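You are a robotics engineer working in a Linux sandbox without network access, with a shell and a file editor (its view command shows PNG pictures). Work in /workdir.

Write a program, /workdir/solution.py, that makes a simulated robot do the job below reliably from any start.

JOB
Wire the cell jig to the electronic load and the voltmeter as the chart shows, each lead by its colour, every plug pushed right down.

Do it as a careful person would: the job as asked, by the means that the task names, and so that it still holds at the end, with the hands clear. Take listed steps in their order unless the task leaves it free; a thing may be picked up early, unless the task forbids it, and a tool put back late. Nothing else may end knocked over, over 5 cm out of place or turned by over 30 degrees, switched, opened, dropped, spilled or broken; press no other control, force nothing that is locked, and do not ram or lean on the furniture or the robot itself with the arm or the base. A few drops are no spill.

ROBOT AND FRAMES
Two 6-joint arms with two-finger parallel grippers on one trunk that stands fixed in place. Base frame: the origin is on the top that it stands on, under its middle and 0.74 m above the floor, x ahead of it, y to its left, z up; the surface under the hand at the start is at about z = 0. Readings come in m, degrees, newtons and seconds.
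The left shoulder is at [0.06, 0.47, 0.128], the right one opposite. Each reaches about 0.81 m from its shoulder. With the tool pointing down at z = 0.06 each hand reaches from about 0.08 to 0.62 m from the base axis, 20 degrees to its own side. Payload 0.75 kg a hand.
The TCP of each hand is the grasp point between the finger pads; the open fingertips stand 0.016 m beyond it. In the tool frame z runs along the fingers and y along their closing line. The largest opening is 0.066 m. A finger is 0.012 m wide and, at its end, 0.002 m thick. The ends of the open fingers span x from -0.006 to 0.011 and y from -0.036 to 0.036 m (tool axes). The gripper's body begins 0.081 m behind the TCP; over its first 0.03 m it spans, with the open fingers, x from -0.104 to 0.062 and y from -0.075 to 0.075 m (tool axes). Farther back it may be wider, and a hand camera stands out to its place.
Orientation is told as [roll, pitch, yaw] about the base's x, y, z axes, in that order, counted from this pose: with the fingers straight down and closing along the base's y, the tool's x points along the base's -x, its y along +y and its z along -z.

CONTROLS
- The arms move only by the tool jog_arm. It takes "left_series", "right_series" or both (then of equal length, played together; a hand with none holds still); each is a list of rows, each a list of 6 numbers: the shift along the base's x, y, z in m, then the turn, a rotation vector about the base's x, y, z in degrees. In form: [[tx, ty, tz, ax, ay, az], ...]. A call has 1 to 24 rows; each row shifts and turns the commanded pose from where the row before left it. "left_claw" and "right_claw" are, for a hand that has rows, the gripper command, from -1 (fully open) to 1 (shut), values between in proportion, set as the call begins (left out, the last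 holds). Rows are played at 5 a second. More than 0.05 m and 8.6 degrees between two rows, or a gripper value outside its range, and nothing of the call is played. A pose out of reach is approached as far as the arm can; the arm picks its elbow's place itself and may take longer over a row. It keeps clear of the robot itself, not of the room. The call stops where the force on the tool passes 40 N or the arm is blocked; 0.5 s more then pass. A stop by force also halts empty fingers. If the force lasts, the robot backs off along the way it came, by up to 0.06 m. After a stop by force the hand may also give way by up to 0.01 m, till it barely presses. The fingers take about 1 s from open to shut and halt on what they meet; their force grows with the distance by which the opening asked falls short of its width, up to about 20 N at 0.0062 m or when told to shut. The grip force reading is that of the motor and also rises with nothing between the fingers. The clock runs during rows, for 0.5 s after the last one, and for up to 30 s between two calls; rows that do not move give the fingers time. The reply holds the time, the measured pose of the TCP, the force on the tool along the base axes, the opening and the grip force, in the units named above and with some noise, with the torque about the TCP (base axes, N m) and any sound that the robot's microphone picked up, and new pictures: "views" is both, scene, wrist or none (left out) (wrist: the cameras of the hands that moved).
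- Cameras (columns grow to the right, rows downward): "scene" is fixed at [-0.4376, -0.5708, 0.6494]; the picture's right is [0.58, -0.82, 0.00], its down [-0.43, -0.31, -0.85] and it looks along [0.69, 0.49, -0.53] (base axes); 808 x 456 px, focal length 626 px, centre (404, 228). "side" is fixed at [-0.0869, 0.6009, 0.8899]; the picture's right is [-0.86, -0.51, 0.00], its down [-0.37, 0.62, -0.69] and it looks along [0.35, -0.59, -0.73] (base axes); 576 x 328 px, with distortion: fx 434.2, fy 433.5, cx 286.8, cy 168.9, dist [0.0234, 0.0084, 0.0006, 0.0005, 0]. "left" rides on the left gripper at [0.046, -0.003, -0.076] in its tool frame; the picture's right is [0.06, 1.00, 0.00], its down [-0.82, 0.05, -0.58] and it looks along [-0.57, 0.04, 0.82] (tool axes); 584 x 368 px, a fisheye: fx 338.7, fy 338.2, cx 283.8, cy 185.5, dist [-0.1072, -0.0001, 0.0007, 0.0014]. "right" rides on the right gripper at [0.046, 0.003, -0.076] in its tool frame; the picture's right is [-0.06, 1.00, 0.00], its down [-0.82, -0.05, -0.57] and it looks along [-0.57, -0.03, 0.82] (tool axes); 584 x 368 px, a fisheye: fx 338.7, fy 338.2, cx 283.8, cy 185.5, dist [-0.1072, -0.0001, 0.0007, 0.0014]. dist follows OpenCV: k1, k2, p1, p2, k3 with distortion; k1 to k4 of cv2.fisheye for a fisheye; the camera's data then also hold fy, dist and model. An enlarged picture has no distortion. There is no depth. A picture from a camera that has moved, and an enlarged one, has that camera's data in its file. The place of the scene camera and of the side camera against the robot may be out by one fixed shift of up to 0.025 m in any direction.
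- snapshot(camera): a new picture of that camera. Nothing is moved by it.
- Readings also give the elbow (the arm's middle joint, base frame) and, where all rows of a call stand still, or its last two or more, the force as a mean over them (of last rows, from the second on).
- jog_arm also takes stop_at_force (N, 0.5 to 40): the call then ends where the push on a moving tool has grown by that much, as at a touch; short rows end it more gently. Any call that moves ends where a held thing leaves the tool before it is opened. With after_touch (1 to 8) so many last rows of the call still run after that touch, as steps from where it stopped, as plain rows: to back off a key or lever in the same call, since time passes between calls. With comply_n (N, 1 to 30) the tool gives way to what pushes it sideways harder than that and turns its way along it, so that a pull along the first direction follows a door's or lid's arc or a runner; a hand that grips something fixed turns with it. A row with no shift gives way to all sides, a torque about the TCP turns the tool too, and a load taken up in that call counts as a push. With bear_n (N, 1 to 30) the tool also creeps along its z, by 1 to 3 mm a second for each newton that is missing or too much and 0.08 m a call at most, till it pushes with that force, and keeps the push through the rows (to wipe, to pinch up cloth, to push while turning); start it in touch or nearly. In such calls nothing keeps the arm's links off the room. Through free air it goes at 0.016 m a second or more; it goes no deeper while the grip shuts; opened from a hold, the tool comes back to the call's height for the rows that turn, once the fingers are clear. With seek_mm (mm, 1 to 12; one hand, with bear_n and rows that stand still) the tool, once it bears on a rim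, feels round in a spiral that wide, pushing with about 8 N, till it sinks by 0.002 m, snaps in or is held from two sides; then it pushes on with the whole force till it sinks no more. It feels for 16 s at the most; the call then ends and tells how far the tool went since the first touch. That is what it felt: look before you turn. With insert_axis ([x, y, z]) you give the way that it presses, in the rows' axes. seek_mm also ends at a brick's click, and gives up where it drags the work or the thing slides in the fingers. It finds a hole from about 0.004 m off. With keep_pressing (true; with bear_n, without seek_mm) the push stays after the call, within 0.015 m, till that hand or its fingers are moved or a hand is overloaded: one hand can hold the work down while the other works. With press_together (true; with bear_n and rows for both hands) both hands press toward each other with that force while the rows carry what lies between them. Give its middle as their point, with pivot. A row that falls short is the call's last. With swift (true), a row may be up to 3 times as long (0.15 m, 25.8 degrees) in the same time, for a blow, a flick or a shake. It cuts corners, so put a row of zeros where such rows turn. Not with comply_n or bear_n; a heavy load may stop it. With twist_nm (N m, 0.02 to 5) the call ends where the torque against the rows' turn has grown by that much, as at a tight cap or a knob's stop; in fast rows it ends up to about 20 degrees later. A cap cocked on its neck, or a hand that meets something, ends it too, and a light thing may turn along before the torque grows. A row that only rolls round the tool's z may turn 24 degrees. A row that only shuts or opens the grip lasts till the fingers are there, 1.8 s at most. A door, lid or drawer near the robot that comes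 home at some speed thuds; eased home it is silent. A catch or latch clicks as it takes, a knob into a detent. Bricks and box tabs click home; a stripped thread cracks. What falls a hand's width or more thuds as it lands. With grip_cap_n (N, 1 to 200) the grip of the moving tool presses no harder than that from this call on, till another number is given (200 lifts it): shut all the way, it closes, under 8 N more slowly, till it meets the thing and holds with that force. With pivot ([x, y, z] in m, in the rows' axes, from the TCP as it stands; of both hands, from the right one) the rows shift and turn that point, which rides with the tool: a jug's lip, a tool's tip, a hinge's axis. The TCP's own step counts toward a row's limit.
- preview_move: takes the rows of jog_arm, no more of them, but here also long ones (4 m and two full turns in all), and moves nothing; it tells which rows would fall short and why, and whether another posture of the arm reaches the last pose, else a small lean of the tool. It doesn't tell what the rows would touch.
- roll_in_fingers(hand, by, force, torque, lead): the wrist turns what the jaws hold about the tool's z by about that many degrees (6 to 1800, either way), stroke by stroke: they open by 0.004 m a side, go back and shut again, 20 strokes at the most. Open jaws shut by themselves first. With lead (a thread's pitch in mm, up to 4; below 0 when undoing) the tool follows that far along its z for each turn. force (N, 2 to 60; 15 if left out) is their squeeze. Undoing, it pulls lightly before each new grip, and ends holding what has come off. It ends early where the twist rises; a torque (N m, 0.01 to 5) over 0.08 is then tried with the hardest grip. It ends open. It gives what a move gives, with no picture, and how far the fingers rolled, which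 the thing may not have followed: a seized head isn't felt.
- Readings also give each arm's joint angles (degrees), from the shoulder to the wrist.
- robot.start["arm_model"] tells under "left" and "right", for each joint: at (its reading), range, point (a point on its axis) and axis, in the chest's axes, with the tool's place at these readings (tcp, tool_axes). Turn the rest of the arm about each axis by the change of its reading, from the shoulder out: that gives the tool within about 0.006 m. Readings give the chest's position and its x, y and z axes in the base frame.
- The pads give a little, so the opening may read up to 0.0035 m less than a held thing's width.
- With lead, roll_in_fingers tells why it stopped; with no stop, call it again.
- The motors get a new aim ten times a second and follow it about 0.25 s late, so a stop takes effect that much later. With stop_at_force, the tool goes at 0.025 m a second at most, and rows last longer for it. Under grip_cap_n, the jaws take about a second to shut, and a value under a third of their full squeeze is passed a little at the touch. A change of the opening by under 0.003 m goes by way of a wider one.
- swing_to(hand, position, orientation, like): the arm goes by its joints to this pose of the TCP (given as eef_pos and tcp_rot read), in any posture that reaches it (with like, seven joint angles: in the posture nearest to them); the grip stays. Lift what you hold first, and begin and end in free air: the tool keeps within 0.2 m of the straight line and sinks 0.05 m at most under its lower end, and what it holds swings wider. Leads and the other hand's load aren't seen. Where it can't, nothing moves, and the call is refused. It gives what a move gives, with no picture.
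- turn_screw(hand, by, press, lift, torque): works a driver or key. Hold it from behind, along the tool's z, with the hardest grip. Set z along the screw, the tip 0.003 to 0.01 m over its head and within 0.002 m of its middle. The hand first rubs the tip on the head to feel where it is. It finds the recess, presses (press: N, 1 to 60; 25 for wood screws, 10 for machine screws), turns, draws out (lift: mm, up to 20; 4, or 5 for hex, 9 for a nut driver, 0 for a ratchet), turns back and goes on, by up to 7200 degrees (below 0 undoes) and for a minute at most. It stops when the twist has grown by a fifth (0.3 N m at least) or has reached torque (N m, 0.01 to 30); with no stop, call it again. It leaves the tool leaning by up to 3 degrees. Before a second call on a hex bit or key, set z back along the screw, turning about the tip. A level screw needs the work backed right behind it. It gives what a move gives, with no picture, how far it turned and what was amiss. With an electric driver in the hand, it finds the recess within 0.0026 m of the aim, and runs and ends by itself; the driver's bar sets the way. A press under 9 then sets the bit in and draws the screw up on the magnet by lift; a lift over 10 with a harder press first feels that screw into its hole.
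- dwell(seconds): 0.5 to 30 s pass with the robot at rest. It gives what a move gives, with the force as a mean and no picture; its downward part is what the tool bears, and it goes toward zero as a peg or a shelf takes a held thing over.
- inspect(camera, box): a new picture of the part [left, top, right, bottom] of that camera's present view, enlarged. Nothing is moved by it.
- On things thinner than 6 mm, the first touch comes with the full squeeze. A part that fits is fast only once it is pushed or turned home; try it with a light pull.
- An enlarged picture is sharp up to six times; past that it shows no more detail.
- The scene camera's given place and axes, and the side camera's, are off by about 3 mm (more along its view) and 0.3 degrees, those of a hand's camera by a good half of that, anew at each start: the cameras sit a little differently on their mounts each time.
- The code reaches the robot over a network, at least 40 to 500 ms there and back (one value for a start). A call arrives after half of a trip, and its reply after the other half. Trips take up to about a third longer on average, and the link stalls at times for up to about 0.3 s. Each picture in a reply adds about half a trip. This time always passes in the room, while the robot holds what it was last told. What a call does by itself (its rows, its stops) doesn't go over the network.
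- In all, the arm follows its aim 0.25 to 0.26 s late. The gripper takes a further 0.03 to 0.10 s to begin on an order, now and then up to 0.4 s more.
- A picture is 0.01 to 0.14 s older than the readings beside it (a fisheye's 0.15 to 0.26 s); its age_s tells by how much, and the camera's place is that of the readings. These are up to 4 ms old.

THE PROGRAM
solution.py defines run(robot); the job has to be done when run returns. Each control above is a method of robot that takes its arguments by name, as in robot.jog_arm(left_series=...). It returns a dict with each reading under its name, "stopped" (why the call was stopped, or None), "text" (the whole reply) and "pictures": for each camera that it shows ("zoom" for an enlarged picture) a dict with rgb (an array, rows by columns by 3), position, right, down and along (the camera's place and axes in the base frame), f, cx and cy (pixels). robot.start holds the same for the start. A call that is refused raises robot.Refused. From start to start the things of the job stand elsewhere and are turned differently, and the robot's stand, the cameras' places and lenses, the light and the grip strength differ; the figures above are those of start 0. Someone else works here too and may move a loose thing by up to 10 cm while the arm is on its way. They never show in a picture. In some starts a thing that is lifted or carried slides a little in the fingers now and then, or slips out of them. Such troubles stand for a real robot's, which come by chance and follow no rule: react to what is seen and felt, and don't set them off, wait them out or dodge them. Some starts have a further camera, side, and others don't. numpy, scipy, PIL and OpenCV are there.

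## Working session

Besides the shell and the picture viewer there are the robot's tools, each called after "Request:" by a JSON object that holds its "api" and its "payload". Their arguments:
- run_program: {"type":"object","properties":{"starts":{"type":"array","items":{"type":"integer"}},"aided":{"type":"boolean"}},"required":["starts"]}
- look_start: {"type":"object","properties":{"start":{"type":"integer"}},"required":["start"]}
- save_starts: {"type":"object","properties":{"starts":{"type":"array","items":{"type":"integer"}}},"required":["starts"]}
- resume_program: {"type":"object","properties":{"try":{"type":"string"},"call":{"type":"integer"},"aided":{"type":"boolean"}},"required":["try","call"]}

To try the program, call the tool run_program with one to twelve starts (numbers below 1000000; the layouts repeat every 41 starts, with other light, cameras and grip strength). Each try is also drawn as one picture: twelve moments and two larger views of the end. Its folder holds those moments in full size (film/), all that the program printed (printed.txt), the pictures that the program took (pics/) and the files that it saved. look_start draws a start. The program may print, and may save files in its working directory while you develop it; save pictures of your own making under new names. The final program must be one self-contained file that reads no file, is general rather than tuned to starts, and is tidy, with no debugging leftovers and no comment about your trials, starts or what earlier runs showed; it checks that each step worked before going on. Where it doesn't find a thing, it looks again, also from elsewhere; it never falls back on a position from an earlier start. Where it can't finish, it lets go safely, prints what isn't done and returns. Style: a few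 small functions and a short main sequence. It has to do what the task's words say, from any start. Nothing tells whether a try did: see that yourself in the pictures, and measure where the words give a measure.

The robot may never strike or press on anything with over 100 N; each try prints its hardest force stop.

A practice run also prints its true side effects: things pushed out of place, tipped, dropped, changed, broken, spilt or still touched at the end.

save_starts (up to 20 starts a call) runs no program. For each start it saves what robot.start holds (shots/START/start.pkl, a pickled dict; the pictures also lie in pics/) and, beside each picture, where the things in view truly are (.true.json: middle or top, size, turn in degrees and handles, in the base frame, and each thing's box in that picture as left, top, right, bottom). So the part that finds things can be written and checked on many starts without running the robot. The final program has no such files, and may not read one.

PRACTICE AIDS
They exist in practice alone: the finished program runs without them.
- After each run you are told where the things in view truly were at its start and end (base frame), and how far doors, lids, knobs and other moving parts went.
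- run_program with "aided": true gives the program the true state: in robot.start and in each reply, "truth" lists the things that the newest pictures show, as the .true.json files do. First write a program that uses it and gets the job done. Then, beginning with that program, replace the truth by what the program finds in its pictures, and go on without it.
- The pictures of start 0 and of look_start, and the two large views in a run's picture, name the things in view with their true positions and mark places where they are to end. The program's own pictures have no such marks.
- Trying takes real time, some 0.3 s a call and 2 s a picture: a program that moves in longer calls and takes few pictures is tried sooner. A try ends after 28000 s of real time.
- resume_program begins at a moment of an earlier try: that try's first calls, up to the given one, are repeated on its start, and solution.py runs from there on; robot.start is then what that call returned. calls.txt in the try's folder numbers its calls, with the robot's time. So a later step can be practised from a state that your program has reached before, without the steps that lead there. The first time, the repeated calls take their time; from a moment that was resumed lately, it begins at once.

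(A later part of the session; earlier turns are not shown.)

```bash
cd /workdir && cat src/f_work.py
```

```text
# ---------------------------------------------------------------- handling

GRIP_OPENING = 0.028
TOUCH = 8.5  # N: an upward force that is more than the joints' friction
HARDEST_PUSH = 33  # N
CAMERA = np.array([0.046, 0, -0.076])  # in the tool frame
PIN_LENGTH = TIP - BODY[0] / 2


def holding(arm):
    return 0.0105 < arm.width < 0.0145


def sight_lying(view, colour, plug, span, least=0.45):
    """Measure a plug on the bench. Its roll is left out: the fingers will square it."""
    plug = track(view, PlugShape, colour, level(plug.p, heading(plug.R[:, 0])), span, least)
    arm = _STATE["arm"]; note("   lying q%.2f" % plug.q, mm(plug.p), angles(plug), "fingertip at", mm(plug.to_local(arm.pose.to_base([0, 0, FINGERTIP]))), "F", arm.force, true_plug(colour, plug.p))  #dev
    return Pose(plug.p, about("z", heading(plug.R[:, 0])) @ about("y", -np.degrees(np.arcsin(plug.R[2, 0]))))


def sight_held(arm, view, colour, grip, settled=False):
    """Measure the plug in the fingers; gives the pose of the TCP in the plug's frame.

    Clutter behind the pin spoils the measure, so a settled grip is kept unless the plug has plainly slid.
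    """
    if not holding(arm):
        raise Setback(f"the {colour} plug is not in the fingers")
    last = arm.pose @ grip.inverse()
    slack = (0.7, 1, 0.03, 0.1, 0.1, 1) if settled else (0.7, 2, 3, 0.1, 5, 2)
    plug, agreement = fit(view, HeldShape, colour, last, slack)
    bar = agreement + (0.12 if settled else 0.03)
    lost = agreement < (0.22 if settled else 0.45)
    pitches, slides = (range(-40, 41, 8), (0, -0.008, 0.008)) if lost else ((0, -8, 8), [0])
    for pitch, slide in itertools.product(pitches, slides):
        slid, share = fit(view, HeldShape, colour, last @ Pose([slide, 0, 0], about("y", pitch)), (5, 2, 3, 0.1, 8, 2))
        if (score := share - abs(pitch) / 400 - 4 * abs(slide)) > bar:
            plug, agreement, bar = slid, share, score
    note_fit(view, HeldShape, plug, 0, agreement)  #dev
    if agreement < 0.12:
        raise Setback(f"the {colour} plug sits badly in the fingers")
    grip = plug.inverse() @ arm.pose
    grip.q = agreement  #dev
    return grip


def choose_grip(bench, arm, plug):
    """The way to grip a lying plug, or None where the cable is the better hold: for want of room, or after fumbles."""
    cost, style = best_grip(bench, arm, plug)
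    note(" pick", arm.name, "cost %.1f" % cost, style and tuple(style), mm(plug.p))  #dev
    return style if cost < 9 + sum(-2 if tried else 5 for _, tried in bench.fumbles) else None


def hover(bench, arm, colour, plug, style):
    """Bring the hand over a lying plug; gives the plug as seen from there, and the way to grip it, if any."""
    bring(bench, arm, above(arm, plug @ style.pose(0.04), 0.065), opening=FULL_OPENING)
    view = arm.look(WIDE)
    seen = sight_lying(view, colour, plug, 0.06, least=0.54)
    place = np.r_[(seen.p - drift(bench, view, seen.p))[:2], np.clip(plug.p[2], seen.p[2] - 0.012, seen.p[2] + 0.012)]
    style = choose_grip(bench, arm, Pose(place, seen.R))
    if style and abs(arm.angles(seen @ style.pose()) - arm.joints).max() > 60:
        arm.move(above(arm, seen @ style.pose(0.04), 0.05))
        seen = sight_lying(arm.look(WIDE), colour, seen, 0.03)
    return seen, style


def lower(arm, goal):
    """Steer down to the goal. Tells whether the fingers have touched something, and takes the push off if so."""
    arm.steer(goal, step=min(0.009, 25 / arm.stiffness()))
    touched = arm.force[2] > TOUCH
    if touched:
        note("  touched", arm.force)  #dev
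        arm.move(arm.aim.shifted((arm.force[2] - 3) / arm.stiffness() * UP))
    return touched


def close_in(arm, colour, plug, style):
    """Lower the fingers round a lying plug, measuring it at each stage. Gives by how much they miss their place."""
    arm.steer(above(arm, plug @ style.pose(0.055)), opening=0.04)
    plug = sight_lying(arm.look(NEAR), colour, plug, 0.02)
    arm.grip(GRIP_OPENING)
    for stage, height in enumerate((0.018, 0, 0, 0, 0)):
        touched = lower(arm, plug @ style.pose(height))
        plug = sight_lying(arm.look(NEAR), colour, plug, 0.02)
        miss = plug.to_local(arm.pose.to_base(FINGERTIP * UP)) - style.pose().to_base(FINGERTIP * UP)
        if np.all(np.abs(miss) < ([0.006, 0.008, 0.006] if touched or stage == 4 else [0.003, 0.005, 0.002])):
            return miss
        if touched:
            arm.steer(arm.pose.shifted(0.003 * UP))
            if miss[2] > height + 0.012:
                break
    raise Setback(f"the fingers did not get round the {colour} plug")


def take_plug(arm, colour, plug, style):
    """Grip a lying plug and lift it; gives the pose of the TCP in the plug's frame."""
    miss = close_in(arm, colour, plug, style)
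    arm.grip(0)
    note("  closed w %.1f miss" % (arm.width * 1000), mm(miss))  #dev
    if not holding(arm):
        raise Setback(f"no clean grip on the {colour} plug")
    clear = arm.aim.shifted(plug.R @ (style.pose(0.04).p - style.pose().p))
    arm.move(clear, above(arm, clear, 0.05), step=0.02)
    return Style(style.pitch, 180 * (style.yaw > 90)).pose().shifted(miss * [1, 0, 1])


def take_cable(bench, arm, colour, end):
    """Lift the end of a lead by its cable; gives the pose of the TCP in the plug's frame."""
    place, style = best_hold(bench, arm, end, end.cable)
    bring(bench, arm, above(arm, place @ style.pose(0.07)), opening=FULL_OPENING)
    view = arm.look(WIDE)
    starts = [place @ level([0.025, y, 0]) for y in np.linspace(-0.04, 0.04, 41)]
    cable = max((trace_cable(view, colour, start) for start in starts), key=len)
    note("  retry: cable", mm(place.p), tuple(style), len(cable))  #dev
    if len(cable) < 4:
        raise Setback(f"lost sight of the {colour} cable")
    place, style = best_hold(bench, arm, end, cable[1:], [style])
    arm.steer(above(arm, place @ style.pose(0.055)), opening=0.034)
    for height in np.arange(0.03, -0.03, -min(0.006, 15 / arm.stiffness())):
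        if lower(arm, place @ style.pose(height)):
            break
    arm.grip(0)
    note("  closed w %.1f at" % (arm.width * 1000), mm(place.p))  #dev
    if arm.width < 0.001:
        raise Setback(f"no grip on the {colour} cable")
    arm.move(above(arm, arm.aim, 0.08), step=0.02)
    return style.pose().shifted([-np.linalg.norm(place.p - end.p), 0, 0])


def pick_up(bench, arm, colour, end):
    """Lift the end of a lead, by the plug if that can be; gives the pose of the TCP in the plug's frame."""
    plug, style = end, choose_grip(bench, arm, end)
    try:
        if style:
            plug, style = hover(bench, arm, colour, end, style)
        grip = take_plug(arm, colour, plug, style) if style else take_cable(bench, arm, colour, end)
    except Setback:
        bench.fumbles.append((arm, style))
        raise
    bench.fumbles.clear()
    bench.loose[colour] = [other for other in bench.loose[colour] if other is not end]
    return grip


def show_grip(grip): return "q%.2f tip" % getattr(grip, "q", 0) + mm(grip.to_base(FINGERTIP * UP)) + " " + angles(Pose(0, grip.R @ tool_axes(180, 126).T))  #dev
def lay_down(bench, arm, socket, grip):
    """Lay the held plug on a free part of the bench."""
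    spot = best_spot(bench, arm, socket, grip)
    note(" lay down at", mm(spot.p), angles(spot))  #dev
    rise(arm, 0.11)
    arm.move(above(arm, spot @ grip, 0.08), above(arm, spot @ grip, 0.025))
    lower(arm, (spot @ grip).shifted(0.003 * UP))
    bench.loose[socket.colour].append(spot)


class Insertion:
    """Steers a held plug into a socket by the hand camera."""

    def __init__(self, bench, arm, socket, grip, azimuth):
        self.bench, self.arm, self.socket, self.grip, self.azimuth = bench, arm, socket, grip, azimuth
        self.ring, self.snapped = level(socket.place), False
        self.trail = np.zeros(3)  # from the aim to the tool, when it goes down freely

    @property
    def workable(self):
        """Whether the plug is held, and so that the camera will look down on the ring."""
        return holding(self.arm) and TIP - self.grip.to_base(CAMERA)[0] > 0.025

    @property
    def tip(self):
        """The place of the pin's tip in the frame of the ring."""
        return self.ring.to_local((self.arm.pose @ self.grip.inverse()).to_base([TIP, 0, 0]))

    @property
    def entered(self):
        return self.snapped or holding(self.arm) and self.tip[2] < -0.0035 and np.hypot(*self.tip[:2]) < 0.008

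    def goal(self, height, back=0.0):
        return upright(self.ring, self.azimuth, height, back) @ self.grip

    def glide(self, height, short=0.0):
        """The pose at that height in which the camera sees the tip so far short of the hole."""
        down, _, back = unit([TIP, 0, 0] - self.grip.to_base(CAMERA))
        return self.goal(height, short - height * back / max(down, 0.28))

    def survey(self, span, box=HELD, least=0.7):
        """Look at plug and ring."""
        view = self.arm.look(box)
        self.grip = sight_held(self.arm, view, self.socket.colour, self.grip)
        self.ring = track(view, RingShape, self.socket.colour, self.ring, span, least)
        self.tell()  #dev

    def measure(self, span=0.0):
        """Look at plug and ring from close by, taking their attitudes as known."""
        view = self.arm.look(HELD)
        self.grip = sight_held(self.arm, view, self.socket.colour, self.grip, settled=True)
        self.ring = track(view, RingShape, self.socket.colour, self.ring, span, least=0.3, slack=(8, 8, 8, 0.3, 0.3, 1))
        self.tell()  #dev
    def tell(self):  #dev
        plug = self.arm.pose @ self.grip.inverse(); A = upright(self.ring, self.azimuth, 0).R @ about("y", -90) @ about("z", 180)  #dev
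        note("   ins q%.2f" % self.ring.q, "tip", mm(self.ring.R @ self.tip @ A), "tilt", np.degrees(plug.R[:, 0] @ A)[:2], "held", show_grip(self.grip), "F", self.arm.force, true_plug(self.socket.colour, plug.p))  #dev

    def advance(self, pose):
        if not self.workable:
            raise Setback(f"the {self.socket.colour} plug has slipped in the fingers")
        self.arm.steer(pose)

    def find_ring(self):
        """Carry the plug to where the ring comes into view; where it does not, tip the camera farther down."""
        for nod, aside, least in ((0, 0, 0.7), (20, 0.03, 0.7), (35, -0.03, 0.5)):
            if self.workable:
                tipped = upright(self.ring, self.azimuth, 0.08, 0.06) @ Pose([0, aside, 0], about("y", -nod))
                bring(self.bench, self.arm, tipped @ self.grip if nod else self.glide(0.045, short=-0.025))
                with suppress(Setback):
                    return self.survey(0.1 if nod else 0.08, WIDE, least)
        raise Setback(f"could not line the plug up with {self.socket}")

    def line_up(self):
        """Bring the tip to just over the hole. A cable may lie before it and hide the ring, so the pin hops there."""
        for height, short in ((0.032, -0.016), (0.012, 0.016)):
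            self.advance(self.glide(height, short))
            with suppress(Setback):
                self.survey(0.03)
        self.advance(self.goal(0.035, back=0.025))
        self.advance(self.goal(0.03))
        for height in (0.008, 0.004, 0.003, 0.003):
            self.advance(self.goal(height))
            self.trail = self.arm.pose.p - self.arm.aim.p
            self.measure(0.015)
            if np.hypot(*self.tip[:2]) < 0.002 and self.tip[2] < 0.006:
                return

    def enter(self):
        """Lower the pin. Where it lands beside the hole, slide it there under a light push, or feel for it."""
        self.arm.steer(self.goal(-0.004), step=0.004)
        for _ in range(8):
            self.measure()
            if self.entered:
                return
            sink = 0.005 if self.tip[2] < -0.0012 else np.clip(TOUCH - self.arm.force[2], -6, 6) / STIFFNESS
            self.arm.steer(self.goal(min(self.tip[2], 0.001) - sink), step=0.002)
        self.arm.seek(-self.ring.R[:, 2], force=10)
        self.snapped = "snap" in self.arm.heard
        self.measure()

    def push(self):
        """Push until the plug has snapped in and will go no farther, then take the push off."""
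        arm, start, down = self.arm, self.arm.pose, -self.ring.R[:, 2]
        enough = HARDEST_PUSH if self.snapped else 20
        for _ in range(16):
            spare, way = HARDEST_PUSH - np.linalg.norm(arm.force), arm.pose.p - start.p
            if spare < 2 or self.snapped and arm.force[2] > enough or np.linalg.norm(np.cross(way, down)) > 0.004:
                break
            arm.steer(start.shifted((way @ down + min(0.004, spare / STIFFNESS)) * down), step=0.0025)
            self.snapped |= "snap" in arm.heard
        note("  pushed", arm.force, self.snapped)  #dev
        arm.move(Pose(arm.pose.p - self.trail, arm.aim.R), step=0.008)

    def is_home(self):
        """Seen from so low, the ring may not show; its last place and the snap then have to do."""
        try:
            self.measure()
        except Setback:
            return self.snapped and self.tip[2] + PIN_LENGTH < 0.0009
        return self.tip[2] + PIN_LENGTH < 0.0005

    def regrip(self):
        """Let the standing plug right itself, and take it again by the upper half of its body."""
        plug = upright(self.ring, self.azimuth, self.tip[2])
        note("  retry: regrip")  #dev
        self.arm.grip(GRIP_OPENING)
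        hold = self.grip.shifted([-0.003, 0, -0.002] - self.grip.to_base(FINGERTIP * UP))
        for _ in range(3):
            self.arm.steer(plug @ hold, step=0.004)
        self.arm.grip(0)
        self.grip = plug.inverse() @ self.arm.pose

    def pull_out(self):
        arm, start, up = self.arm, self.arm.pose, self.ring.R[:, 2]
        for _ in range(20):
            way = (arm.pose.p - start.p) @ up
            if way > PIN_LENGTH + 0.005 or arm.force[2] < -25:
                break
            with suppress(Setback):
                arm.steer(start.shifted((way + 0.008) * up), step=0.004)
        self.grip = sight_held(arm, arm.look(HELD), self.socket.colour, self.grip)
        self.snapped = False
        note("  retry: pulled out"); self.tell()  #dev

    def set_in(self):
        """Get the pin into the hole."""
        for _ in range(4):
            self.find_ring()
            with suppress(Setback):
                self.line_up()
                self.enter()
            if self.entered:
                return
            self.arm.move(self.arm.aim.shifted(0.025 * UP))
        raise Setback(f"the pin did not get into {self.socket}")

    def seat(self):
        """Push the plug right down. If it will not go, a cable may be caught under it, so it comes out again."""
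        for _ in range(2):
            with suppress(Setback):
                self.push()
                if self.is_home():
                    return
            self.regrip()
        self.socket.jams += 1
        if self.socket.jams <= 3:
            self.pull_out()
        raise Setback(f"the plug did not go home in {self.socket}")

    def leave(self):
        self.arm.grip(GRIP_OPENING)
        self.arm.steer(self.goal(0.005, 0.025))
        self.arm.move(self.goal(0.06, 0.07), step=0.025)


def plan_insertion(bench, arm, socket, grip):
    """An insertion with the plug as it is held, or None where a new grip would serve much better."""
    grip = sight_held(arm, arm.look(HELD), socket.colour, grip)
    note("  held", show_grip(grip))  #dev
    cost, azimuth = best_approach(bench, arm, socket, grip)
    easiest = min(best_approach(bench, each, socket, Style().pose())[0] for each in bench.arms)
    note(" insert", socket, "cost %.1f az %d easiest %.1f" % (cost, azimuth, easiest))  #dev
    insertion = Insertion(bench, arm, socket, grip, azimuth)
    return insertion if insertion.workable and cost < easiest + DETOUR else None


def plug_in(bench, colour):
    """Take one end of a lead to its socket, or at least to where it can be gripped for that."""
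    if doubtful := [socket.box for socket in bench.free(colour) if bench.doubts.pop(socket, 0)]:
        find_boxes(bench, doubtful)
    arm, end, socket = next_job(bench, colour)
    grip = insertion = None
    try:
        grip = pick_up(bench, arm, colour, end)
        if holding(arm) and (insertion := plan_insertion(bench, arm, socket, grip)):
            bench.doubts.update([socket, (arm, socket, round(insertion.azimuth / 30))])
            insertion.set_in()
            insertion.seat()
            socket.home = True
            bench.doubts.clear()
            note("DONE", socket); note("lead", true_lead(colour))  #dev
    finally:
        if insertion and insertion.entered:
            socket.plugged = True
            insertion.leave()
        else:
            with suppress(Setback):
                if grip and arm.width > 0.001:
                    lay_down(bench, arm, socket, grip)
            arm.grip(GRIP_OPENING)
        rise(arm)


def count_crossings(bench, colours):
    """How often each lead is seen to pass under something, in a view from either side."""
    crossings, x = Counter(), 0.55 * bench.jig.pose.p[0]
    with suppress(Setback):
        for view in itertools.islice(overviews(bench, [(x, 0.12), (x, -0.16)]), 2):
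            crossings.update(colour for colour in colours for end in loose_ends(bench, view, colour)
                             if is_crossed(view, colour, end.cable))
    note("crossings", dict(crossings))  #dev
    return crossings


def working_order(bench):
    """The leads in turn: a long reach across the jig before a plug stands in its way, but none from under another."""
    waiting = ["black", "blue"] + (["yellow", "red"] if bench.jig.pose.p[1] < 0 else ["red", "yellow"])
    crossings = Counter(waiting)
    while waiting:
        if crossings[waiting[0]] and len(waiting) > 1:
            crossings = count_crossings(bench, waiting)
        colour = min(waiting, key=lambda each: crossings[each])
        waiting.remove(colour)
        yield colour


def attempt(step, *arguments):
    """Run a step and tell whether it worked."""
    try:
        step(*arguments)
        return True
    except Setback as setback:
        note("SETBACK", setback); return False  #dev
        print(f"Setback: {setback}.")
        return False


def connect(bench, colour):
    """Plug in what is still loose of one lead."""
    bench.fumbles.clear()
    for _ in range(8):
        if _STATE["setbacks"] >= 8: break  #dev
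        if bench.free(colour):
            attempt(plug_in, bench, colour)


def run(robot):
    bench = Bench(robot)
    for arm in sorted(bench.arms, key=lambda arm: -abs(arm.pose.p[1])):
        attempt(park, arm)
    if any(attempt(find_boxes, bench, bench.boxes) for _ in range(3)):
        for colour in itertools.chain(working_order(bench), 2 * COLOURS):
            connect(bench, colour)
    for arm in bench.arms:
        attempt(park, arm)
    for socket in bench.sockets:
        if not socket.home:
            print(f"Not done: {socket} has no plug pushed right down.")
```

```bash
cd /workdir && cat src/c_sight.py src/d_bench.py
```

```text
# ---------------------------------------------------------------- sight

# Plug frame: origin in the middle of the body, x toward the pin, z up when it lies on the bench.
BODY, ROUNDING = np.array([0.030, 0.0139, 0.0139]), 0.0024
TIP, TIP_RADIUS, PIN_RADIUS = 0.032, 0.0016, 0.002
BOOT_END, BOOT_RADII = 0.0253, (0.0045, 0.003)
GRAZING = 0.3  # a face seen at a smaller sine than this mirrors its surroundings
RING_RADIUS = 0.0096


class View:
    """A picture without distortion, and the pose of the camera that took it."""

    def __init__(self, picture):
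        self.rgb = picture["rgb"].astype(np.float32)
        self.f, self.centre = picture["f"], np.array([picture["cx"], picture["cy"]]) - 0.5
        axes = Rotation.from_matrix(np.transpose([picture[k] for k in ("right", "down", "along")]))
        self.eye = Pose(np.array(picture["position"]), axes.as_matrix())

    def pixel(self, points):
        local = self.eye.to_local(points)
        return local[..., :2] / np.maximum(local[..., 2:], 1e-3) * self.f + self.centre

    def holds(self, pixels):
        return np.all((pixels > 2) & (pixels < np.array(self.rgb.shape[1::-1]) - 3), axis=-1)

    def onto(self, point, height):
        """Where the line of sight through the point meets that height."""
        ray = point - self.eye.p
        return self.eye.p + ray * (height - self.eye.p[2]) / ray[2]

    def sample(self, pixels):
        columns, rows = np.moveaxis(pixels.astype(np.float32), -1, 0)
        return cv2.remap(self.rgb, columns, rows, cv2.INTER_CUBIC, borderMode=cv2.BORDER_REPLICATE).clip(0)


def tone(rgb, colour):
    """Grows with the likeness to a lead's colour; its differences hardly depend on the light."""
    r, g, b = np.moveaxis(np.log(rgb + 8), -1, 0)
    if colour == "red":
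        return r - g - 0.5 * np.maximum(g - b, 0)
    if colour == "yellow":
        return g - b - 2 * np.maximum(r - g - 0.2, 0)
    if colour == "blue":
        return b - (r + g) / 2
    return 0.6 * np.min([r, g, b], axis=0) - 1.6 * np.max([r, g, b], axis=0)


def circle(radius, count):
    angles = np.linspace(0, 2 * np.pi, count, endpoint=False)
    return radius * np.c_[np.cos(angles), np.sin(angles), np.zeros(count)]


class RingShape:
    """The coloured ring round a socket.

    A shape has its colour at the points `inside`, of which `hidden` may be covered, and not at those `outside`.
    """
    name = "ring"
    inside, outside = circle(0.007, 12), circle(0.0135, 12)
    headings, attitudes = [0], [np.eye(3)]
    slack, gloom, hidden = (20, 20, 20, 4, 4, 1), 0, 3

    @staticmethod
    def outline(eye):
        """Points of the outline as seen from the eye, their outward normals, and which are bare metal."""
        points = circle(RING_RADIUS, 90)
        return points, unit(np.cross(np.cross(UP, points), eye - points)), np.zeros(90, bool)


class PlugShape:
    """A banana plug: pin, rounded body and tapered boot."""
    name = "plug"
    inside = np.array([(x, y, 0) for x in (-11, -4, 4, 11) for y in (-4, 4)]
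                      + [(x, 0, 0) for x in (-18, -20, -22, -24)]) / 1000
    outside = np.array([(x, side * y, 0) for x, y in ((-25, 9), (-11, 12), (0, 12), (11, 12), (20, 3), (23, 2))
                        for side in (-1, 1)]) / 1000
    headings = range(0, 360, 10)
    attitudes = [np.eye(3), about("x", 30), about("x", -30), about("y", 22), about("y", 45)]
    slack, gloom, hidden = (20, 20, 20, 5, 5, 30), 0, 0

    @staticmethod
    def body_outline(eye):
        corners = np.array(list(itertools.product((-1, 1), repeat=3))) * (BODY / 2 - ROUNDING)
        facing = eye * (np.abs(eye) - BODY / 2 > GRAZING * np.linalg.norm(eye))
        seen = (corners - facing) @ swing(UP, -facing)
        starts = corners[cv2.convexHull((seen[:, :2] / seen[:, 2:]).astype(np.float32), returnPoints=False)[:, 0]]
        ends = np.roll(starts, -1, axis=0)
        normals = unit(np.cross(starts - eye, ends - eye))
        normals *= np.sign(normals @ eye)[:, None]
        for a, b, normal, following in zip(starts, ends, normals, np.roll(normals, -1, axis=0)):
            for t in middles(np.linalg.norm(np.cross(b - a, unit(eye))) ** 0.5 * 110):
                yield a + t * (b - a) + ROUNDING * normal, normal
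            for t in middles(3 * np.linalg.norm(following - normal)):
                between = unit(normal + t * (following - normal))
                yield b + ROUNDING * between, between

    @classmethod
    def outline(cls, eye):
        axis, near = np.array([1.0, 0, 0]), unit(eye * [0, 1, 1])
        side = np.cross(axis, near)
        marks = [(point, normal, False) for point, normal in cls.body_outline(eye)
                 if abs(point @ side) > 1.1 * (PIN_RADIUS if normal[0] > 0 else BOOT_RADII[0])]
        for out in (-side, side):
            a, b = out * BOOT_RADII[0] - axis * BODY[0] / 2, out * BOOT_RADII[1] - axis * BOOT_END
            normal = unit(np.cross(a - eye, b - eye))
            marks += [(a + t * (b - a), normal * np.sign(normal @ out), False) for t in np.linspace(0.3, 0.85, 5)]
            for angle in (0.9, 1.0, 1.1):
                rim = BOOT_RADII[1] * (np.sin(angle) * out + np.cos(angle) * np.sign(eye[0] + BOOT_END) * near)
                marks.append((rim - axis * BOOT_END, unit(np.cross(side, eye - rim + axis * BOOT_END)), False))
            marks += [(axis * x + out * PIN_RADIUS, out, True) for x in np.linspace(0.021, 0.029, 5)]
        ball = axis * (TIP - TIP_RADIUS)
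        for angle in np.linspace(-0.8, 0.8, 9):
            normal = np.cos(angle) * unit(np.cross(side, ball - eye)) + np.sin(angle) * side
            marks.append((ball + TIP_RADIUS * normal, normal, True))
        return map(np.array, zip(*marks))


class HeldShape(PlugShape):
    """A plug in the hand: an edge against something dark is likely a finger's."""
    gloom = 0.4


def middles(count):
    """The middles of so many equal parts of 0..1."""
    return (np.arange(int(count)) + 0.5) / max(int(count), 1)


def match(view, shape, colour, plane, span):
    """Poses in a plane, up to `span` from its origin, where the picture has the shape's colour pattern."""
    cell = 0.0015
    steps = np.arange(-span - 0.03, span + 0.03, cell)
    grid = plane.to_base(np.stack(np.meshgrid(steps, steps, [0], indexing="ij"), axis=-1)[:, :, 0])
    pixels = view.pixel(grid)
    tones = cv2.GaussianBlur(tone(view.sample(pixels), colour), (0, 0), 0.6)
    usable = view.holds(pixels) & (np.linalg.norm(grid - plane.p, axis=-1) < span)
    relief = cv2.morphologyEx(tones, cv2.MORPH_TOPHAT, np.ones((17, 17), np.uint8))
    cells = np.argwhere(usable & (cv2.blur(relief, (9, 9)) > 0.1))
    scores = np.zeros(tones.shape + (len(shape.headings),))
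    for k, angle in enumerate(shape.headings):
        inside, outside = (
            np.sort(ndimage.map_coordinates(tones, (cells[:, None] + points[:, :2] / cell).T, order=1), axis=0)
            for points in (shape.inside @ about("z", -angle), shape.outside @ about("z", -angle)))
        scores[cells[:, 0], cells[:, 1], k] = inside[shape.hidden:][:4].mean(axis=0) - outside[-4:].mean(axis=0)
    best, turns = scores.max(axis=2), np.take(shape.headings, scores.argmax(axis=2))
    peaks = np.argwhere((best > 0.12) & (best == ndimage.maximum_filter(best, 17)))
    return [(Pose(grid[i, j], plane.R @ about("z", turns[i, j])), best[i, j]) for i, j in peaks]


def edge_offsets(view, points, normals, metal, colour, reach, gloom):
    """How far outside each outline point the picture has edges (three each, 1 m for none); and pixels per metre."""
    pixels, across = view.pixel(points), (normals @ view.eye.R)[:, :2]
    scale = view.f / (view.eye.to_local(points)[:, 2] * np.linalg.norm(across, axis=1))
    across = unit(across)[:, None]
    half = int(2 * np.clip(reach * np.median(scale), 2.5, 60))
    steps = np.arange(-half - 6, half + 7) / 2
    line = pixels[:, None] + steps[:, None] * across
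    profile = np.mean([view.sample(line + k * across[..., ::-1] * [-1, 1]) for k in (-1, 0, 1)], axis=0)
    tones, steps = tone(profile, colour), steps[6:-6]
    drop = np.where(metal[:, None], 0.4, tones[:, :-12] - tones[:, 12:]).clip(0, 0.4)
    slope = np.linalg.norm(ndimage.gaussian_filter1d(profile, 2, axis=1, order=1), axis=2)
    before, here, after = slope[:, 5:-7], slope[:, 6:-6], slope[:, 7:-5]
    edge = (here >= before) & (here > after) & (drop > 0.15) & (here > 0.6 + 1.4 * metal[:, None])
    score = edge * here * drop / (profile.mean(axis=2)[:, 6:-6] + 20) * view.holds(pixels)[:, None]
    i, j = np.arange(len(points))[:, None], np.argsort(-score, axis=1)[:, :3]
    offsets = steps[j] + 0.25 * (before - after)[i, j] / np.minimum((before - 2 * here + after)[i, j], -1e-6)
    score, behind = score[i, j], profile[i, j + 12].max(axis=2)
    found = (score > 0.25 * score[:, :1]) & (behind > gloom * (np.percentile(behind[:, 0], 80) + 30))
    return np.where(found, offsets / scale[:, None], 1), np.median(scale)


def fit(view, shape, colour, guess, slack):
    """Lay the shape's outline on the picture's edges; gives its pose and the share of it that agrees.

    `slack` is how far it may shift along its axes (mm) and turn about them (degrees).
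    Each round lets many trial steps settle on their nearest edges and takes the best.
    """
    pose, spread = guess, np.r_[np.divide(slack[:3], 1000), np.radians(slack[3:])]
    prior, trials = np.diag(spread ** -2), np.random.default_rng(0).normal(size=(40, 6))
    for reach in np.minimum([5, 3, 1.5, 0.7, 0.3], max(slack[:2])) / 1000:
        points, normals, metal = shape.outline(pose.to_local(view.eye.p))
        offsets, scale = edge_offsets(view, pose.to_base(points), normals @ pose.R.T, metal, colour, reach, shape.gloom)
        noise, slopes = max(reach / 6, 0.5 / scale, 0.00008), np.c_[normals, np.cross(points, normals)]
        back = np.r_[pose.to_local(guess.p), np.radians(turn_between(pose.R, guess.R)) @ pose.R]
        steps = trials @ np.linalg.inv(np.linalg.cholesky(slopes.T @ slopes / len(points) / (reach / 4) ** 2 + prior))
        for width in noise * np.array([3, 2, 1.5, 1.5, 1.5]):
            moved = steps @ slopes.T
            gaps = offsets - moved[..., None]
            gaps = np.take_along_axis(gaps, np.abs(gaps).argmin(axis=2, keepdims=True), axis=2)
            weighted = (slopes * (width / 2 / (width ** 2 + gaps ** 2)) ** 2).swapaxes(1, 2)
            pull = weighted @ (moved[..., None] + gaps) + prior @ back[:, None]
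            steps = np.linalg.solve(weighted @ slopes + prior, pull)[..., 0]
        agreement = np.mean(1 / (1 + (gaps / noise) ** 2), axis=(1, 2))
        best = np.argmax(agreement - 0.01 * np.sum(((steps - back) / spread) ** 2, axis=1))
        pose = pose @ Pose(steps[best, :3], Rotation.from_rotvec(steps[best, 3:]).as_matrix())
    return pose, agreement[best]


def best_fit(view, shape, colour, guesses, slack):
    """The best fit from any of the guesses. In its rarer attitudes the shape has to fit clearly better."""
    best, bar = (guesses[0], 0), 0
    for (rarity, attitude), guess in itertools.product(enumerate(shape.attitudes), guesses):
        if bar < 0.75 - 0.03 * rarity:
            pose, agreement = fit(view, shape, colour, Pose(guess.p, guess.R @ attitude), slack)
            if agreement - 0.025 * rarity > bar:
                best, bar = (pose, agreement), agreement - 0.025 * rarity
    return best


def sightings(view, shape, colour, plane, span):
    """All that may be things of that shape and colour near a plane, as (pose, agreement)."""
    for guess, contrast in match(view, shape, colour, plane, span):
        if contrast > 0.25:
            found = best_fit(view, shape, colour, [guess], shape.slack); found[1] > 0.45 and note_fit(view, shape, found[0], contrast, found[1]); yield found; continue  #dev
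            yield best_fit(view, shape, colour, [guess], shape.slack)


def track(view, shape, colour, last, span, least, slack=None):
    """The present pose of a thing that was at `last`, give or take `span`."""
    matches = sorted(match(view, shape, colour, last, span), key=lambda item: -item[1]) if span else []
    beside = [last.shifted(view.eye.R @ step) for step in circle(0.007, 8 if span else 0)]
    guesses = [last] + [guess for guess, _ in matches[:4]] + beside
    pose, agreement = best_fit(view, shape, colour, guesses, slack or shape.slack)
    if pose is not None: note_fit(view, shape, pose, 0, agreement); pose.q = agreement  #dev
    note("    track", shape.name, colour, "%.2f" % agreement, *([mm(pose.p), angles(pose), "moved", mm(pose.p - last.p)] if pose else []), level=2)  #dev
    if agreement < least:
        raise Setback(f"lost sight of the {colour} {shape.name}")
    return pose


def trace_cable(view, colour, start):
    """Poses along a cable, as far as it shows but for short gaps. It is followed from the start against its x axis."""
    bends = np.arange(-39, 40, 3)
    strips = np.array([[(-x, y, 0) for x in np.linspace(0.003, 0.03, 10)] for y in (-0.001, 0.001, -0.006, 0.006)])
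    strips = np.array([strips.reshape(-1, 3) @ about("z", bend).T for bend in bends])
    course, seen = [start], 1
    while len(course) < min(45, seen + 5) and view.holds(view.pixel(course[-1].p)):
        tones = tone(view.sample(view.pixel(course[-1].to_base(strips))), colour).reshape(len(bends), 4, -1)
        contrast = (tones[:, :2].mean(axis=1) - tones[:, 2:].max(axis=1)).clip(0)
        best = np.argmax((np.sqrt(contrast).mean(axis=1) + 0.01) * np.cos(np.radians(bends)))
        shown = np.sum(contrast[best] > 0.12)
        course.append(course[-1] @ level([0, 0, 0], bends[best] * (shown > 1)) @ level([-0.008, 0, 0]))
        if shown > 5:
            seen = len(course)
    return course[1:seen]


def is_crossed(view, colour, cable):
    """Whether something lies across a traced cable: its colour fails somewhere along the way."""
    band = np.array([[(x, y, 0) for y in np.linspace(-0.009, 0.009, 19)] for x in (0.006, 0.004, 0.002, 0)])
    tones = tone(view.sample(view.pixel(np.concatenate([pose.to_base(band) for pose in cable]))), colour)
    amounts = (tones[:, 4:-4] - np.median(tones[:, [0, -1]])).clip(0).sum(axis=1)
    return np.any(amounts[:-12] < 0.35 * np.median(amounts))


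# ---------------------------------------------------------------- the bench

# The chart joins the two sockets that are ringed in the same colour.
COLOURS = ("black", "blue", "red", "yellow")
# Name, height, width, distance between the sockets, and their colours from left to right.
BOXES = (("load", 0.046, 0.15, 0.05, ("red", "black")),
         ("jig", 0.034, 0.19, 0.044, ("red", "yellow", "blue", "black")),
         ("voltmeter", 0.04, 0.12, 0.05, ("blue", "yellow")))
BOX_DEPTH, FRONT_TO_SOCKETS = 0.128, 0.024
LYING = BODY[2] / 2
WIDE, NEAR, HELD = (100, 0, 468, 368), (150, 0, 420, 270), (160, 0, 400, 240)  # parts of a hand camera's view


@dataclass(eq=False)
class Box:
    """Its pose is that of the middle of its row of sockets."""
    name: str
    height: float
    width: float
    spacing: float
    colours: tuple
    pose: Pose = None

    @property
    def block(self):
        foot = self.pose @ level([BOX_DEPTH / 2 - FRONT_TO_SOCKETS, 0, -self.height])
        return Block(foot, [BOX_DEPTH / 2, self.width / 2, self.height])


@dataclass(eq=False)
class Socket:
    box: Box
    colour: str
    plugged: bool = False
    home: bool = False
    jams: int = 0

    @property
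    def offset(self):
        index = self.box.colours.index(self.colour)
        return np.array([0, ((len(self.box.colours) - 1) / 2 - index) * self.box.spacing, 0])

    @property
    def place(self):
        return self.box.pose.to_base(self.offset)

    def __str__(self):
        return f"the {self.colour} socket of the {self.box.name}"


@dataclass
class LooseEnd(Pose):
    """A lying plug, with poses along its cable and how clearly it was seen."""
    cable: list
    clarity: float


class Bench:
    """The arms, and what is known of the things they work on."""

    def __init__(self, robot):
        self.arms = [Arm(robot, "left"), Arm(robot, "right")]
        self.boxes = [Box(*entry) for entry in BOXES]
        self.jig = self.boxes[1]
        self.sockets = [Socket(box, colour) for box in self.boxes for colour in box.colours]
        self.loose = {colour: [] for colour in COLOURS}
        self.fumbles = []  # arm and style of the grips that have failed in a row
        self.doubts = Counter()  # sockets, and ways to them, where an insertion has failed

    def free(self, colour):
        return [socket for socket in self.sockets if socket.colour == colour and not socket.plugged]

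    def anchors(self, colour):
        return [socket.place for socket in self.sockets if socket.colour == colour and socket.plugged]

    def obstacles(self):
        """The robot's trunk and shoulders, the boxes, the chart and the plugs that stand in sockets."""
        blocks = [Block(level([0, 0, 0]), [0, 0, 0.13], 0.05),
                  Block(Pose(0.125 * UP, about("y", -18)), [0, 0, 0.5], 0.03)]
        for arm in self.arms:
            blocks += [arm.foot, Block(arm.foot.pose, [0, 0, 0.18], 0.07)]
        blocks += [box.block for box in self.boxes]
        blocks += [Block(self.jig.pose @ level([0.24, 0, 0]), [0.1, 1, 0.24])]
        return blocks + [Block(level(socket.place), [0, 0, 0.056], 0.009) for socket in self.sockets if socket.plugged]


def above(arm, pose, height=0.0):
    """The pose raised by that height. Where the arm cannot lean back so far up there, it leans less."""
    options = [Pose(pose.p + height * UP, pose.R @ about("y", -less)) for less in range(0, 41, 4)]
    return next((option for option in options if arm.margins(option).min() > 3),
                max(options, key=lambda option: arm.margins(option).min()))


def lookout(arm, x, y):
    """A pose from which the hand camera has a wide view of the bench round that place."""
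    place = [np.clip(x + 0.03, 0.1, 0.3), arm.side * np.clip(arm.side * y, 0.08, 0.33), 0.34]
    return above(arm, Pose(np.array(place), tool_axes(0, 106)))


def rise(arm, height=0.17):
    if arm.aim.p[2] < height - 0.01:
        arm.move(above(arm, arm.aim, height - arm.aim.p[2]))


def park(arm):
    """Rise clear of the leads and go to the arm's own side."""
    home = lookout(arm, 0.17, arm.side)
    if np.linalg.norm(arm.aim.p - home.p) > 0.02:
        rise(arm)
        arm.move(home)


def bring(bench, arm, *goals, opening=None):
    """Send one arm somewhere, with the other one out of its way."""
    for other in bench.arms:
        if other is not arm:
            park(other)
    arm.move(*goals, opening=opening)


def overviews(bench, likely):
    """Pictures of the bench from above, from all over. Places on the list `likely`, which may grow, come first."""
    others = [(x, y) for x in (0.17, 0.27, 0.07) for y in (0.16, -0.16, -0.04, 0.04, 0.3, -0.3)]
    while others:
        x, y = (likely or others).pop(0)[:2]
        arm = bench.arms[int(y < 0)]
        rise(arm)
        bring(bench, arm, lookout(arm, x, y), opening=FULL_OPENING)
        arm.unwind()
        yield arm.look(WIDE)


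def locate_boxes(bench, view, boxes):
    """Place the boxes by the pattern of their free rings, or a known box by one ring; gives those placed."""
    plane = level([0.35, view.eye.p[1], 0.04])
    rings = {colour: [ring.p for ring, agreement in sightings(view, RingShape, colour, plane, 0.22)
                      if agreement > 0.8 and abs(ring.p[2] - plane.p[2]) < 0.05] for colour in COLOURS}
    placed = []
    for box in boxes:
        seen = [(socket, view.onto(place, box.height)) for socket in bench.sockets
                if socket.box is box and not socket.plugged for place in rings[socket.colour]]
        pairs = [((left.offset - right.offset)[1], heading(a - b) - 90, left, a)
                 for (left, a), (right, b) in itertools.combinations(seen, 2) if left is not right
                 and abs(np.linalg.norm(a - b) / (left.offset - right.offset)[1] - 1) < 0.15
                 and abs(heading(a - b) - 90) < 35]
        if pairs:
            _, turn, socket, place = max(pairs, key=lambda pair: pair[0])
            box.pose = level(place, turn) @ level(-socket.offset)
            placed.append(box)
            note("box", box.name, mm(box.pose.p), "%.0f" % turn, len(pairs))  #dev
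        elif box.pose and (shifts := [place - socket.place for socket, place in seen
                                      if np.linalg.norm(place - socket.place) < 0.13]):
            box.pose = box.pose.shifted(min(shifts, key=np.linalg.norm))
            placed.append(box)
            note("box", box.name, mm(box.pose.p), "by one ring")  #dev
    return placed


def find_boxes(bench, boxes):
    """Find the boxes from above, then measure each from nearby."""
    missing = list(boxes)
    for view in overviews(bench, [box.pose.p - [0.1, 0, 0] for box in boxes if box.pose]):
        placed = locate_boxes(bench, view, missing)
        missing = [box for box in missing if box not in placed]
        if not missing:
            break
    else:
        raise Setback(f"the {missing[0].name} is nowhere to be seen")
    for box in reversed(boxes):
        arm = bench.arms[int(box.pose.p[1] < 0)]
        bring(bench, arm, above(arm, Pose(box.pose.p - [0.05, 0, 0], tool_axes(0, 95)), 0.15))
        locate_boxes(bench, arm.look(WIDE), [box])


def drift(bench, view, place):
    """How far off the boxes appear in this picture, going by a free ring near the place."""
    for socket in sorted(bench.sockets, key=lambda socket: np.linalg.norm(socket.place - place)):
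        if not socket.plugged and np.linalg.norm(socket.place - place) < 0.12:
            with suppress(Setback):
                return track(view, RingShape, socket.colour, level(socket.place), 0.05, least=0.7).p - socket.place
    return np.zeros(3)


def loose_ends(bench, view, colour):
    """The plugs of one colour that show in an overview and are not in a socket.

    Other parts resemble a plug, so what is seen on a box, or without a cable, has to be much clearer.
    """
    for plug, agreement in sightings(view, PlugShape, colour, level([0.22, view.eye.p[1], LYING]), 0.3):
        seated = any(np.linalg.norm(view.onto(plug.p, socket.place[2] + 0.015) - socket.place) < 0.035
                     for socket in bench.sockets if socket.plugged and socket.colour == colour)
        support = max(box.height * (box.block.distance(view.onto(plug.p, box.height)) < 0.001) for box in bench.boxes)
        plug = level(view.onto(plug.p, support + LYING), heading(plug.R[:, 0]))
        cable = trace_cable(view, colour, plug @ level([-BOOT_END, 0, 0]))
        clarity = agreement - 0.19 * (support > 0 or len(cable) < 4)
        if not seated and clarity > 0.46:
            yield LooseEnd(plug.p, plug.R, cable or [plug @ level([-0.035, 0, 0])], clarity)


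def distinct(ends):
    """One of each group of sightings that lie close together, the clearest first."""
    ends = sorted(ends, key=lambda end: -end.clarity)
    return [end for i, end in enumerate(ends) if all(np.linalg.norm(end.p - other.p) > 0.07 for other in ends[:i])]


def find_plugs(bench, colour):
    """Look for the loose plugs of one lead, longer where they are unclear, and note the others that come into view."""
    seen, likely = {each: [] for each in COLOURS}, [plug.p for plug in bench.loose[colour]]
    for count, view in enumerate(overviews(bench, likely)):
        before = len(seen[colour])
        for each in filter(bench.free, COLOURS):
            seen[each] = distinct([*seen[each], *loose_ends(bench, view, each)])
        if sum(end.clarity > 0.58 - 0.02 * count for end in seen[colour]) >= len(bench.free(colour)):
            break
        if before < len(seen[colour]) < len(bench.free(colour)) and not likely:
            likely.append(seen[colour][0].to_base([-0.42, 0, 0]))
    for each, plugs in seen.items():
        unseen = [old for old in bench.loose[each] if all(np.linalg.norm(old.p - new.p) > 0.12 for new in plugs)]
        bench.loose[each] = (plugs + (unseen if each != colour else []))[:len(bench.free(each))]
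    note("plugs", colour, count, *[mm(p.p) + " %.0f q%.2f" % (heading(p.R[:, 0]), p.clarity) for p in seen[colour]])  #dev
    return sorted(bench.loose[colour], key=lambda plug: -plug.p[1])
```

```bash
cd /workdir && cat src/e_plan.py src/z_dev.py; ls runs | tail -20
```

```text
# ---------------------------------------------------------------- planning

FINGERTIP = 0.016
# Balls (x, y, z, radius in the tool frame) that cover the nearly shut fingers, and the rest of the hand.
FINGER_BALLS = [(0, side * y, z, radius) for side in (-1, 1) for y, z, radius in
                ((0.016, 0.01, 0.005), (0.021, -0.015, 0.009), (0.026, -0.04, 0.013), (0.03, -0.065, 0.017))]
HAND_BALLS = ([(0, y, -0.096, 0.02) for y in np.linspace(-0.057, 0.057, 5)]
              + [(0.046, 0, -0.088, 0.018), (-0.05, 0, -0.11, 0.025), (-0.082, 0, -0.112, 0.03),
                 (0, 0, -0.14, 0.04), (0, 0, -0.2, 0.04)])
BALLS = np.array(FINGER_BALLS + HAND_BALLS)
DETOUR = 4  # the cost of laying a plug down to grip it anew
TOWING_LENGTH = 0.35


class Style(NamedTuple):
    """A way to grip a lying plug, told by the angles of the hand."""
    pitch: int = 126
    yaw: int = 0
    roll: int = 0

    @property
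    def makeshift(self):
        """Such a grip cannot stand the plug up, only bring it to a better place."""
        return self.pitch < 110

    @property
    def cost(self):
        lean = {126: 0, 121: 0.3, 116: 0.9, 100: DETOUR + 0.5, 85: DETOUR + 0.8}[self.pitch]
        return lean + (((self.yaw + 90) % 180 - 90) / 20) ** 2 + (self.roll / 14) ** 2

    def pose(self, height=0.0):
        """The pose of the TCP in the frame of the plug, with so far left to go down."""
        slant = about("z", self.yaw) @ about("x", self.roll)
        axes = slant @ tool_axes(180, self.pitch)
        return Pose(height * slant[:, 2] - 0.002 * UP - FINGERTIP * axes[:, 2], axes)


STYLES = sorted((style for style in itertools.starmap(Style, itertools.product(
    (126, 121, 116, 100, 85), [*range(-24, 25, 8), *range(156, 205, 8)], range(-21, 22, 7)))
    if style.makeshift or style.yaw < 90), key=lambda style: style.cost)


def upright(ring, azimuth, height, back=0.0):
    """A plug that stands with its tip so high over a ring, for a hand that points toward the azimuth."""
    axes = swing(UP, ring.R[:, 2]) @ about("z", azimuth + 180) @ about("y", 90)
    return Pose(ring.p + axes @ [-TIP - height, 0, back], axes)


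def strain(obstacles, arm, pose):
    """The cost of a pose: it grows near joint limits and near obstacles."""
    margins = arm.margins(pose)
    if margins.min() < 0:
        return np.inf
    centres = pose.to_base(BALLS[:, :3])
    centres = np.r_[centres, np.linspace(centres[-1], arm.elbow_at(arm.angles(pose)), 6)[1:]]
    radii = np.r_[BALLS[:, 3], [0.035] * 5]
    if np.any(arm.foot.distance(centres) < radii):
        return np.inf
    gaps = np.array([(centres[:, 2] - radii)[len(FINGER_BALLS):].min()]
                    + [min(block.distance(centres) - radii) for block in obstacles])
    return 3 * np.sum((1 - margins / JOINT_COMFORT).clip(0) ** 2) + np.sum(((0.018 - gaps).clip(0) / 0.01) ** 2)


def best_grip(bench, arm, plug):
    """The cheapest grip on a lying plug, as (cost, style)."""
    obstacles, best = bench.obstacles(), (np.inf, None)
    for style in itertools.takewhile(lambda style: style.cost < best[0], STYLES):
        cost = style.cost + sum((tried == style) + 1.5 * (tried.makeshift == style.makeshift)
                                for hand, tried in bench.fumbles if tried and hand is arm)
        if cost < best[0]:
            pose, over = plug @ style.pose(), plug @ style.pose(0.045)
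            if arm.margins(over).min() > 0 and abs(arm.angles(over) - arm.angles(pose)).max() < 60:
                best = min(best, (cost + strain(obstacles, arm, pose), style), key=lambda option: option[0])
    return best


def best_hold(bench, arm, plug, cable, styles=(Style(85), Style(100), Style(85, 180), Style(100, 180))):
    """Where and how to take a cable so as to move its plug, as (place, style)."""
    def cost(option):
        place, style = option
        return (sum(strain(obstacles, arm, place @ style.pose(height)) for height in (0, 0.07))
                + ((np.linalg.norm(place.p - plug.p) - 0.08) / 0.05) ** 2)
    obstacles = bench.obstacles()
    return min(itertools.product(cable, styles), key=cost)


def best_approach(bench, arm, socket, grip):
    """The cheapest way for the hand to point at a socket, as (cost, azimuth)."""
    def cost(azimuth):
        poses = [upright(level(socket.place), azimuth, *stage) @ grip for stage in ((-0.017, 0), (0.04, 0.08))]
        room = min(np.linalg.norm((pose.p - HAND * pose.R[:, 2] - arm.shoulder)[:2]) for pose in poses)
        stretch = sum(np.linalg.norm(poses[1].p - place) for place in bench.anchors(socket.colour))
        return (sum(strain(obstacles, arm, pose) for pose in poses) + (max(0, 0.19 - room) / 0.04) ** 2
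                + (max(0, stretch - 0.32) / 0.03) ** 2 + (azimuth / 70) ** 2
                + bench.doubts[arm, socket, round(azimuth / 30)])
    obstacles = bench.obstacles()
    return min((cost(azimuth), azimuth) for azimuth in range(-110, 111, 5))


def best_arm(bench, plug, socket):
    """The arm that takes the plug to the socket most easily, as (cost, arm)."""
    options = []
    for arm in bench.arms:
        cost, style = best_grip(bench, arm, plug)
        if style and not style.makeshift:
            cost += min(best_approach(bench, arm, socket, Style(style.pitch).pose())[0], DETOUR)
        options.append((min(cost, 20 + np.linalg.norm(plug.p - arm.shoulder)), arm))
    return min(options, key=lambda option: option[0])


def towed(plug, socket):
    """Where a plug will lie once the other end of its lead has been carried to the socket."""
    away = (plug.p - socket.place) * [1, 1, 0]
    slack = TOWING_LENGTH - np.linalg.norm(away)
    return plug if slack > 0 else level(plug.p + slack * unit(away), heading(away))


def next_job(bench, colour):
    """Which end of the lead to do now, as (arm, plug, socket). An awkward end should not wait to be nudged."""
    plugs, sockets = find_plugs(bench, colour), bench.free(colour)
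    if not plugs:
        raise Setback(f"no loose {colour} plug is to be seen")
    if len(plugs) < len(sockets):
        sockets = [sockets[int(plugs[0].R[1, 0] < 0)]]
    ends, options = list(zip(plugs, sockets)), []
    for (plug, socket), (other_plug, other_socket) in zip(ends, reversed(ends)):
        cost, arm = best_arm(bench, plug, socket)
        first = cost  #dev
        if other_socket is not socket:
            later = towed(other_plug, socket)
            cost += (1.3 if later is other_plug else 0.7) * min(best_arm(bench, later, other_socket)[0], 10)
            cost += ((np.linalg.norm(other_plug.p - socket.place) - 0.3) / 0.1) ** 2
            if colour == "blue" and other_socket.box is bench.jig:
                cost += 3 * DETOUR  # the slack of this short span would come to lie on the jig, round the socket
        options.append((cost, arm, plug, socket))
        note("  option", socket, arm.name, "%.1f %.1f" % (first, cost))  #dev
    return min(options, key=lambda option: option[0])[1:]


def best_spot(bench, arm, socket, grip):
    """A pose on the bench where the held plug can be laid down, and taken up well for its socket."""
    obstacles, here, colour = bench.obstacles(), arm.pose.p, socket.colour
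    anchor = (bench.anchors(colour) + [plug.p for plug in bench.loose[colour]] + [here * [1, -1, 1]])[0]
    others = [plug.p for plugs in bench.loose.values() for plug in plugs]
    onward = {each: min(best_approach(bench, each, socket, Style().pose())[0], 20) for each in bench.arms}
    best = (np.inf, level([*here[:2], LYING], heading((arm.pose @ grip.inverse()).R[:, 1]) - 90))
    for x, y, turn in itertools.product(np.arange(0.1, 0.34, 0.03), np.arange(-0.33, 0.34, 0.03), range(-60, 61, 20)):
        spot = level([x, y, LYING], heading([x, y] - anchor[:2]) + turn)
        cost = ((turn / 40) ** 2 + 4 * np.linalg.norm(spot.p - here)
                + ((np.linalg.norm(spot.p - anchor) - 0.29) / 0.06) ** 4
                + sum(3 for other in others if np.linalg.norm(spot.p - other) < 0.06))
        if cost < best[0]:
            cost += strain(obstacles, arm, spot @ grip)
            cost += min(strain(obstacles, each, spot @ Style().pose()) + onward[each] for each in bench.arms)
            best = min(best, (cost, spot), key=lambda option: option[0])
    note("  spot cost %.1f" % best[0])  #dev
    return best[1]


import json as _json, time as _time
np.set_printoptions(precision=1, suppress=True, linewidth=250)
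_LOG = {}
_STATE = dict(setbacks=0, calls=0, t=0.0, truth=[])
def _file(name):
    if name not in _LOG: _LOG[name] = open(name, "w")
    return _LOG[name]
def note(*a, level=1):
    s = " ".join(str(x) for x in a); _STATE["setbacks"] += s.startswith("SETBACK")
    print("%4d %6.1f %s" % (_STATE["calls"], _STATE["t"], s), file=_file("log2.txt"), flush=True)
    if level == 1: print("%4d %6.1f %s" % (_STATE["calls"], _STATE["t"], s), file=_file("log.txt"), flush=True)
def mm(v): return "[" + " ".join("%.1f" % (1000 * x) for x in np.ravel(v)) + "]"
def angles(pose): return "ypr[%.0f %.1f %.1f]" % tuple(Rotation.from_matrix(pose.R).as_euler("ZYX", degrees=True))
def note_move(arm, r, n):
    _STATE["arm"] = arm
    odd = r["stopped"] or r.get("heard") or abs(arm.angles(arm.pose) - arm.joints).max() > 20 or "short" in r["text"]
    note("    mv", arm.name[0], n, mm(arm.pose.p), "trail", mm(arm.pose.p - arm.aim.p), "F", arm.force, "w %.1f" % (1000 * arm.width), "q", arm.joints.round().astype(int), *(["!!", r["stopped"], r.get("heard"), [l for l in r["text"].split("\n") if "short" in l]] if odd else []), level=1 if odd else 2)
    print(_json.dumps(dict(n=_STATE["calls"], arm=arm.name, aim=arm.angles(arm.aim).tolist(), q=arm.angles(arm.pose).tolist(), F=arm.force.tolist(), M=r[arm.name + "_moment"])), file=_file("moves.jsonl"), flush=True)
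def note_look(arm): pass
def note_fit(view, shape, pose, contrast, agreement):
    print(_json.dumps(dict(n=_STATE["calls"], eye=view.eye.p.tolist(), shape=shape.__name__, p=pose.p.tolist(), R=pose.R.tolist(), c=float(contrast), q=float(agreement))), file=_file("fits.jsonl"), flush=True)
def true_plug(colour, near):
    T = [t for t in _STATE["truth"] if t["name"] == colour + " banana plug"]
    if not T: return ""
    t = min(T, key=lambda t: np.linalg.norm(np.subtract(t["centre"], near)))
    return "TRUE %s tilt %s" % (t["centre"], t.get("tilt"))
def true_lead(colour): return [(t["centre"], t["top_z"]) for t in _STATE["truth"] if t["name"] == colour + " test lead"]
class _Spy:
    def __init__(s, robot): s._r = robot; s.start = robot.start; s.Refused = robot.Refused
    def __getattr__(s, name):
        def call(**k):
            r = getattr(s._r, name)(**k); _STATE["calls"] += 1; _STATE["t"] = r.get("t", _STATE["t"])
            if r.get("truth"): _STATE["truth"] = r["truth"]
            return r
        return call
_run = run
def run(robot):
    t0 = _time.time()
    try: _run(_Spy(robot))
    finally: note("END wall %.0f cpu %.0f" % (_time.time() - t0, _time.process_time()))
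class suppress(suppress):
    def __exit__(s, t, e, tb):
        if t and tb.tb_frame.f_code.co_name != "drift": note("  retry: suppressed", e)
        return super().__exit__(t, e, tb)
034_start3081
034_start3082
034_start3090
034_start3100
034_start3101
034_start3112
034_start3113
034_start3114
035_start4114
035_start4123
035_start4124
035_start4127
035_start4128
035_start4129
035_start4130
035_start4131
035_start4132
035_start4133
035_start4134
035_start4135
```

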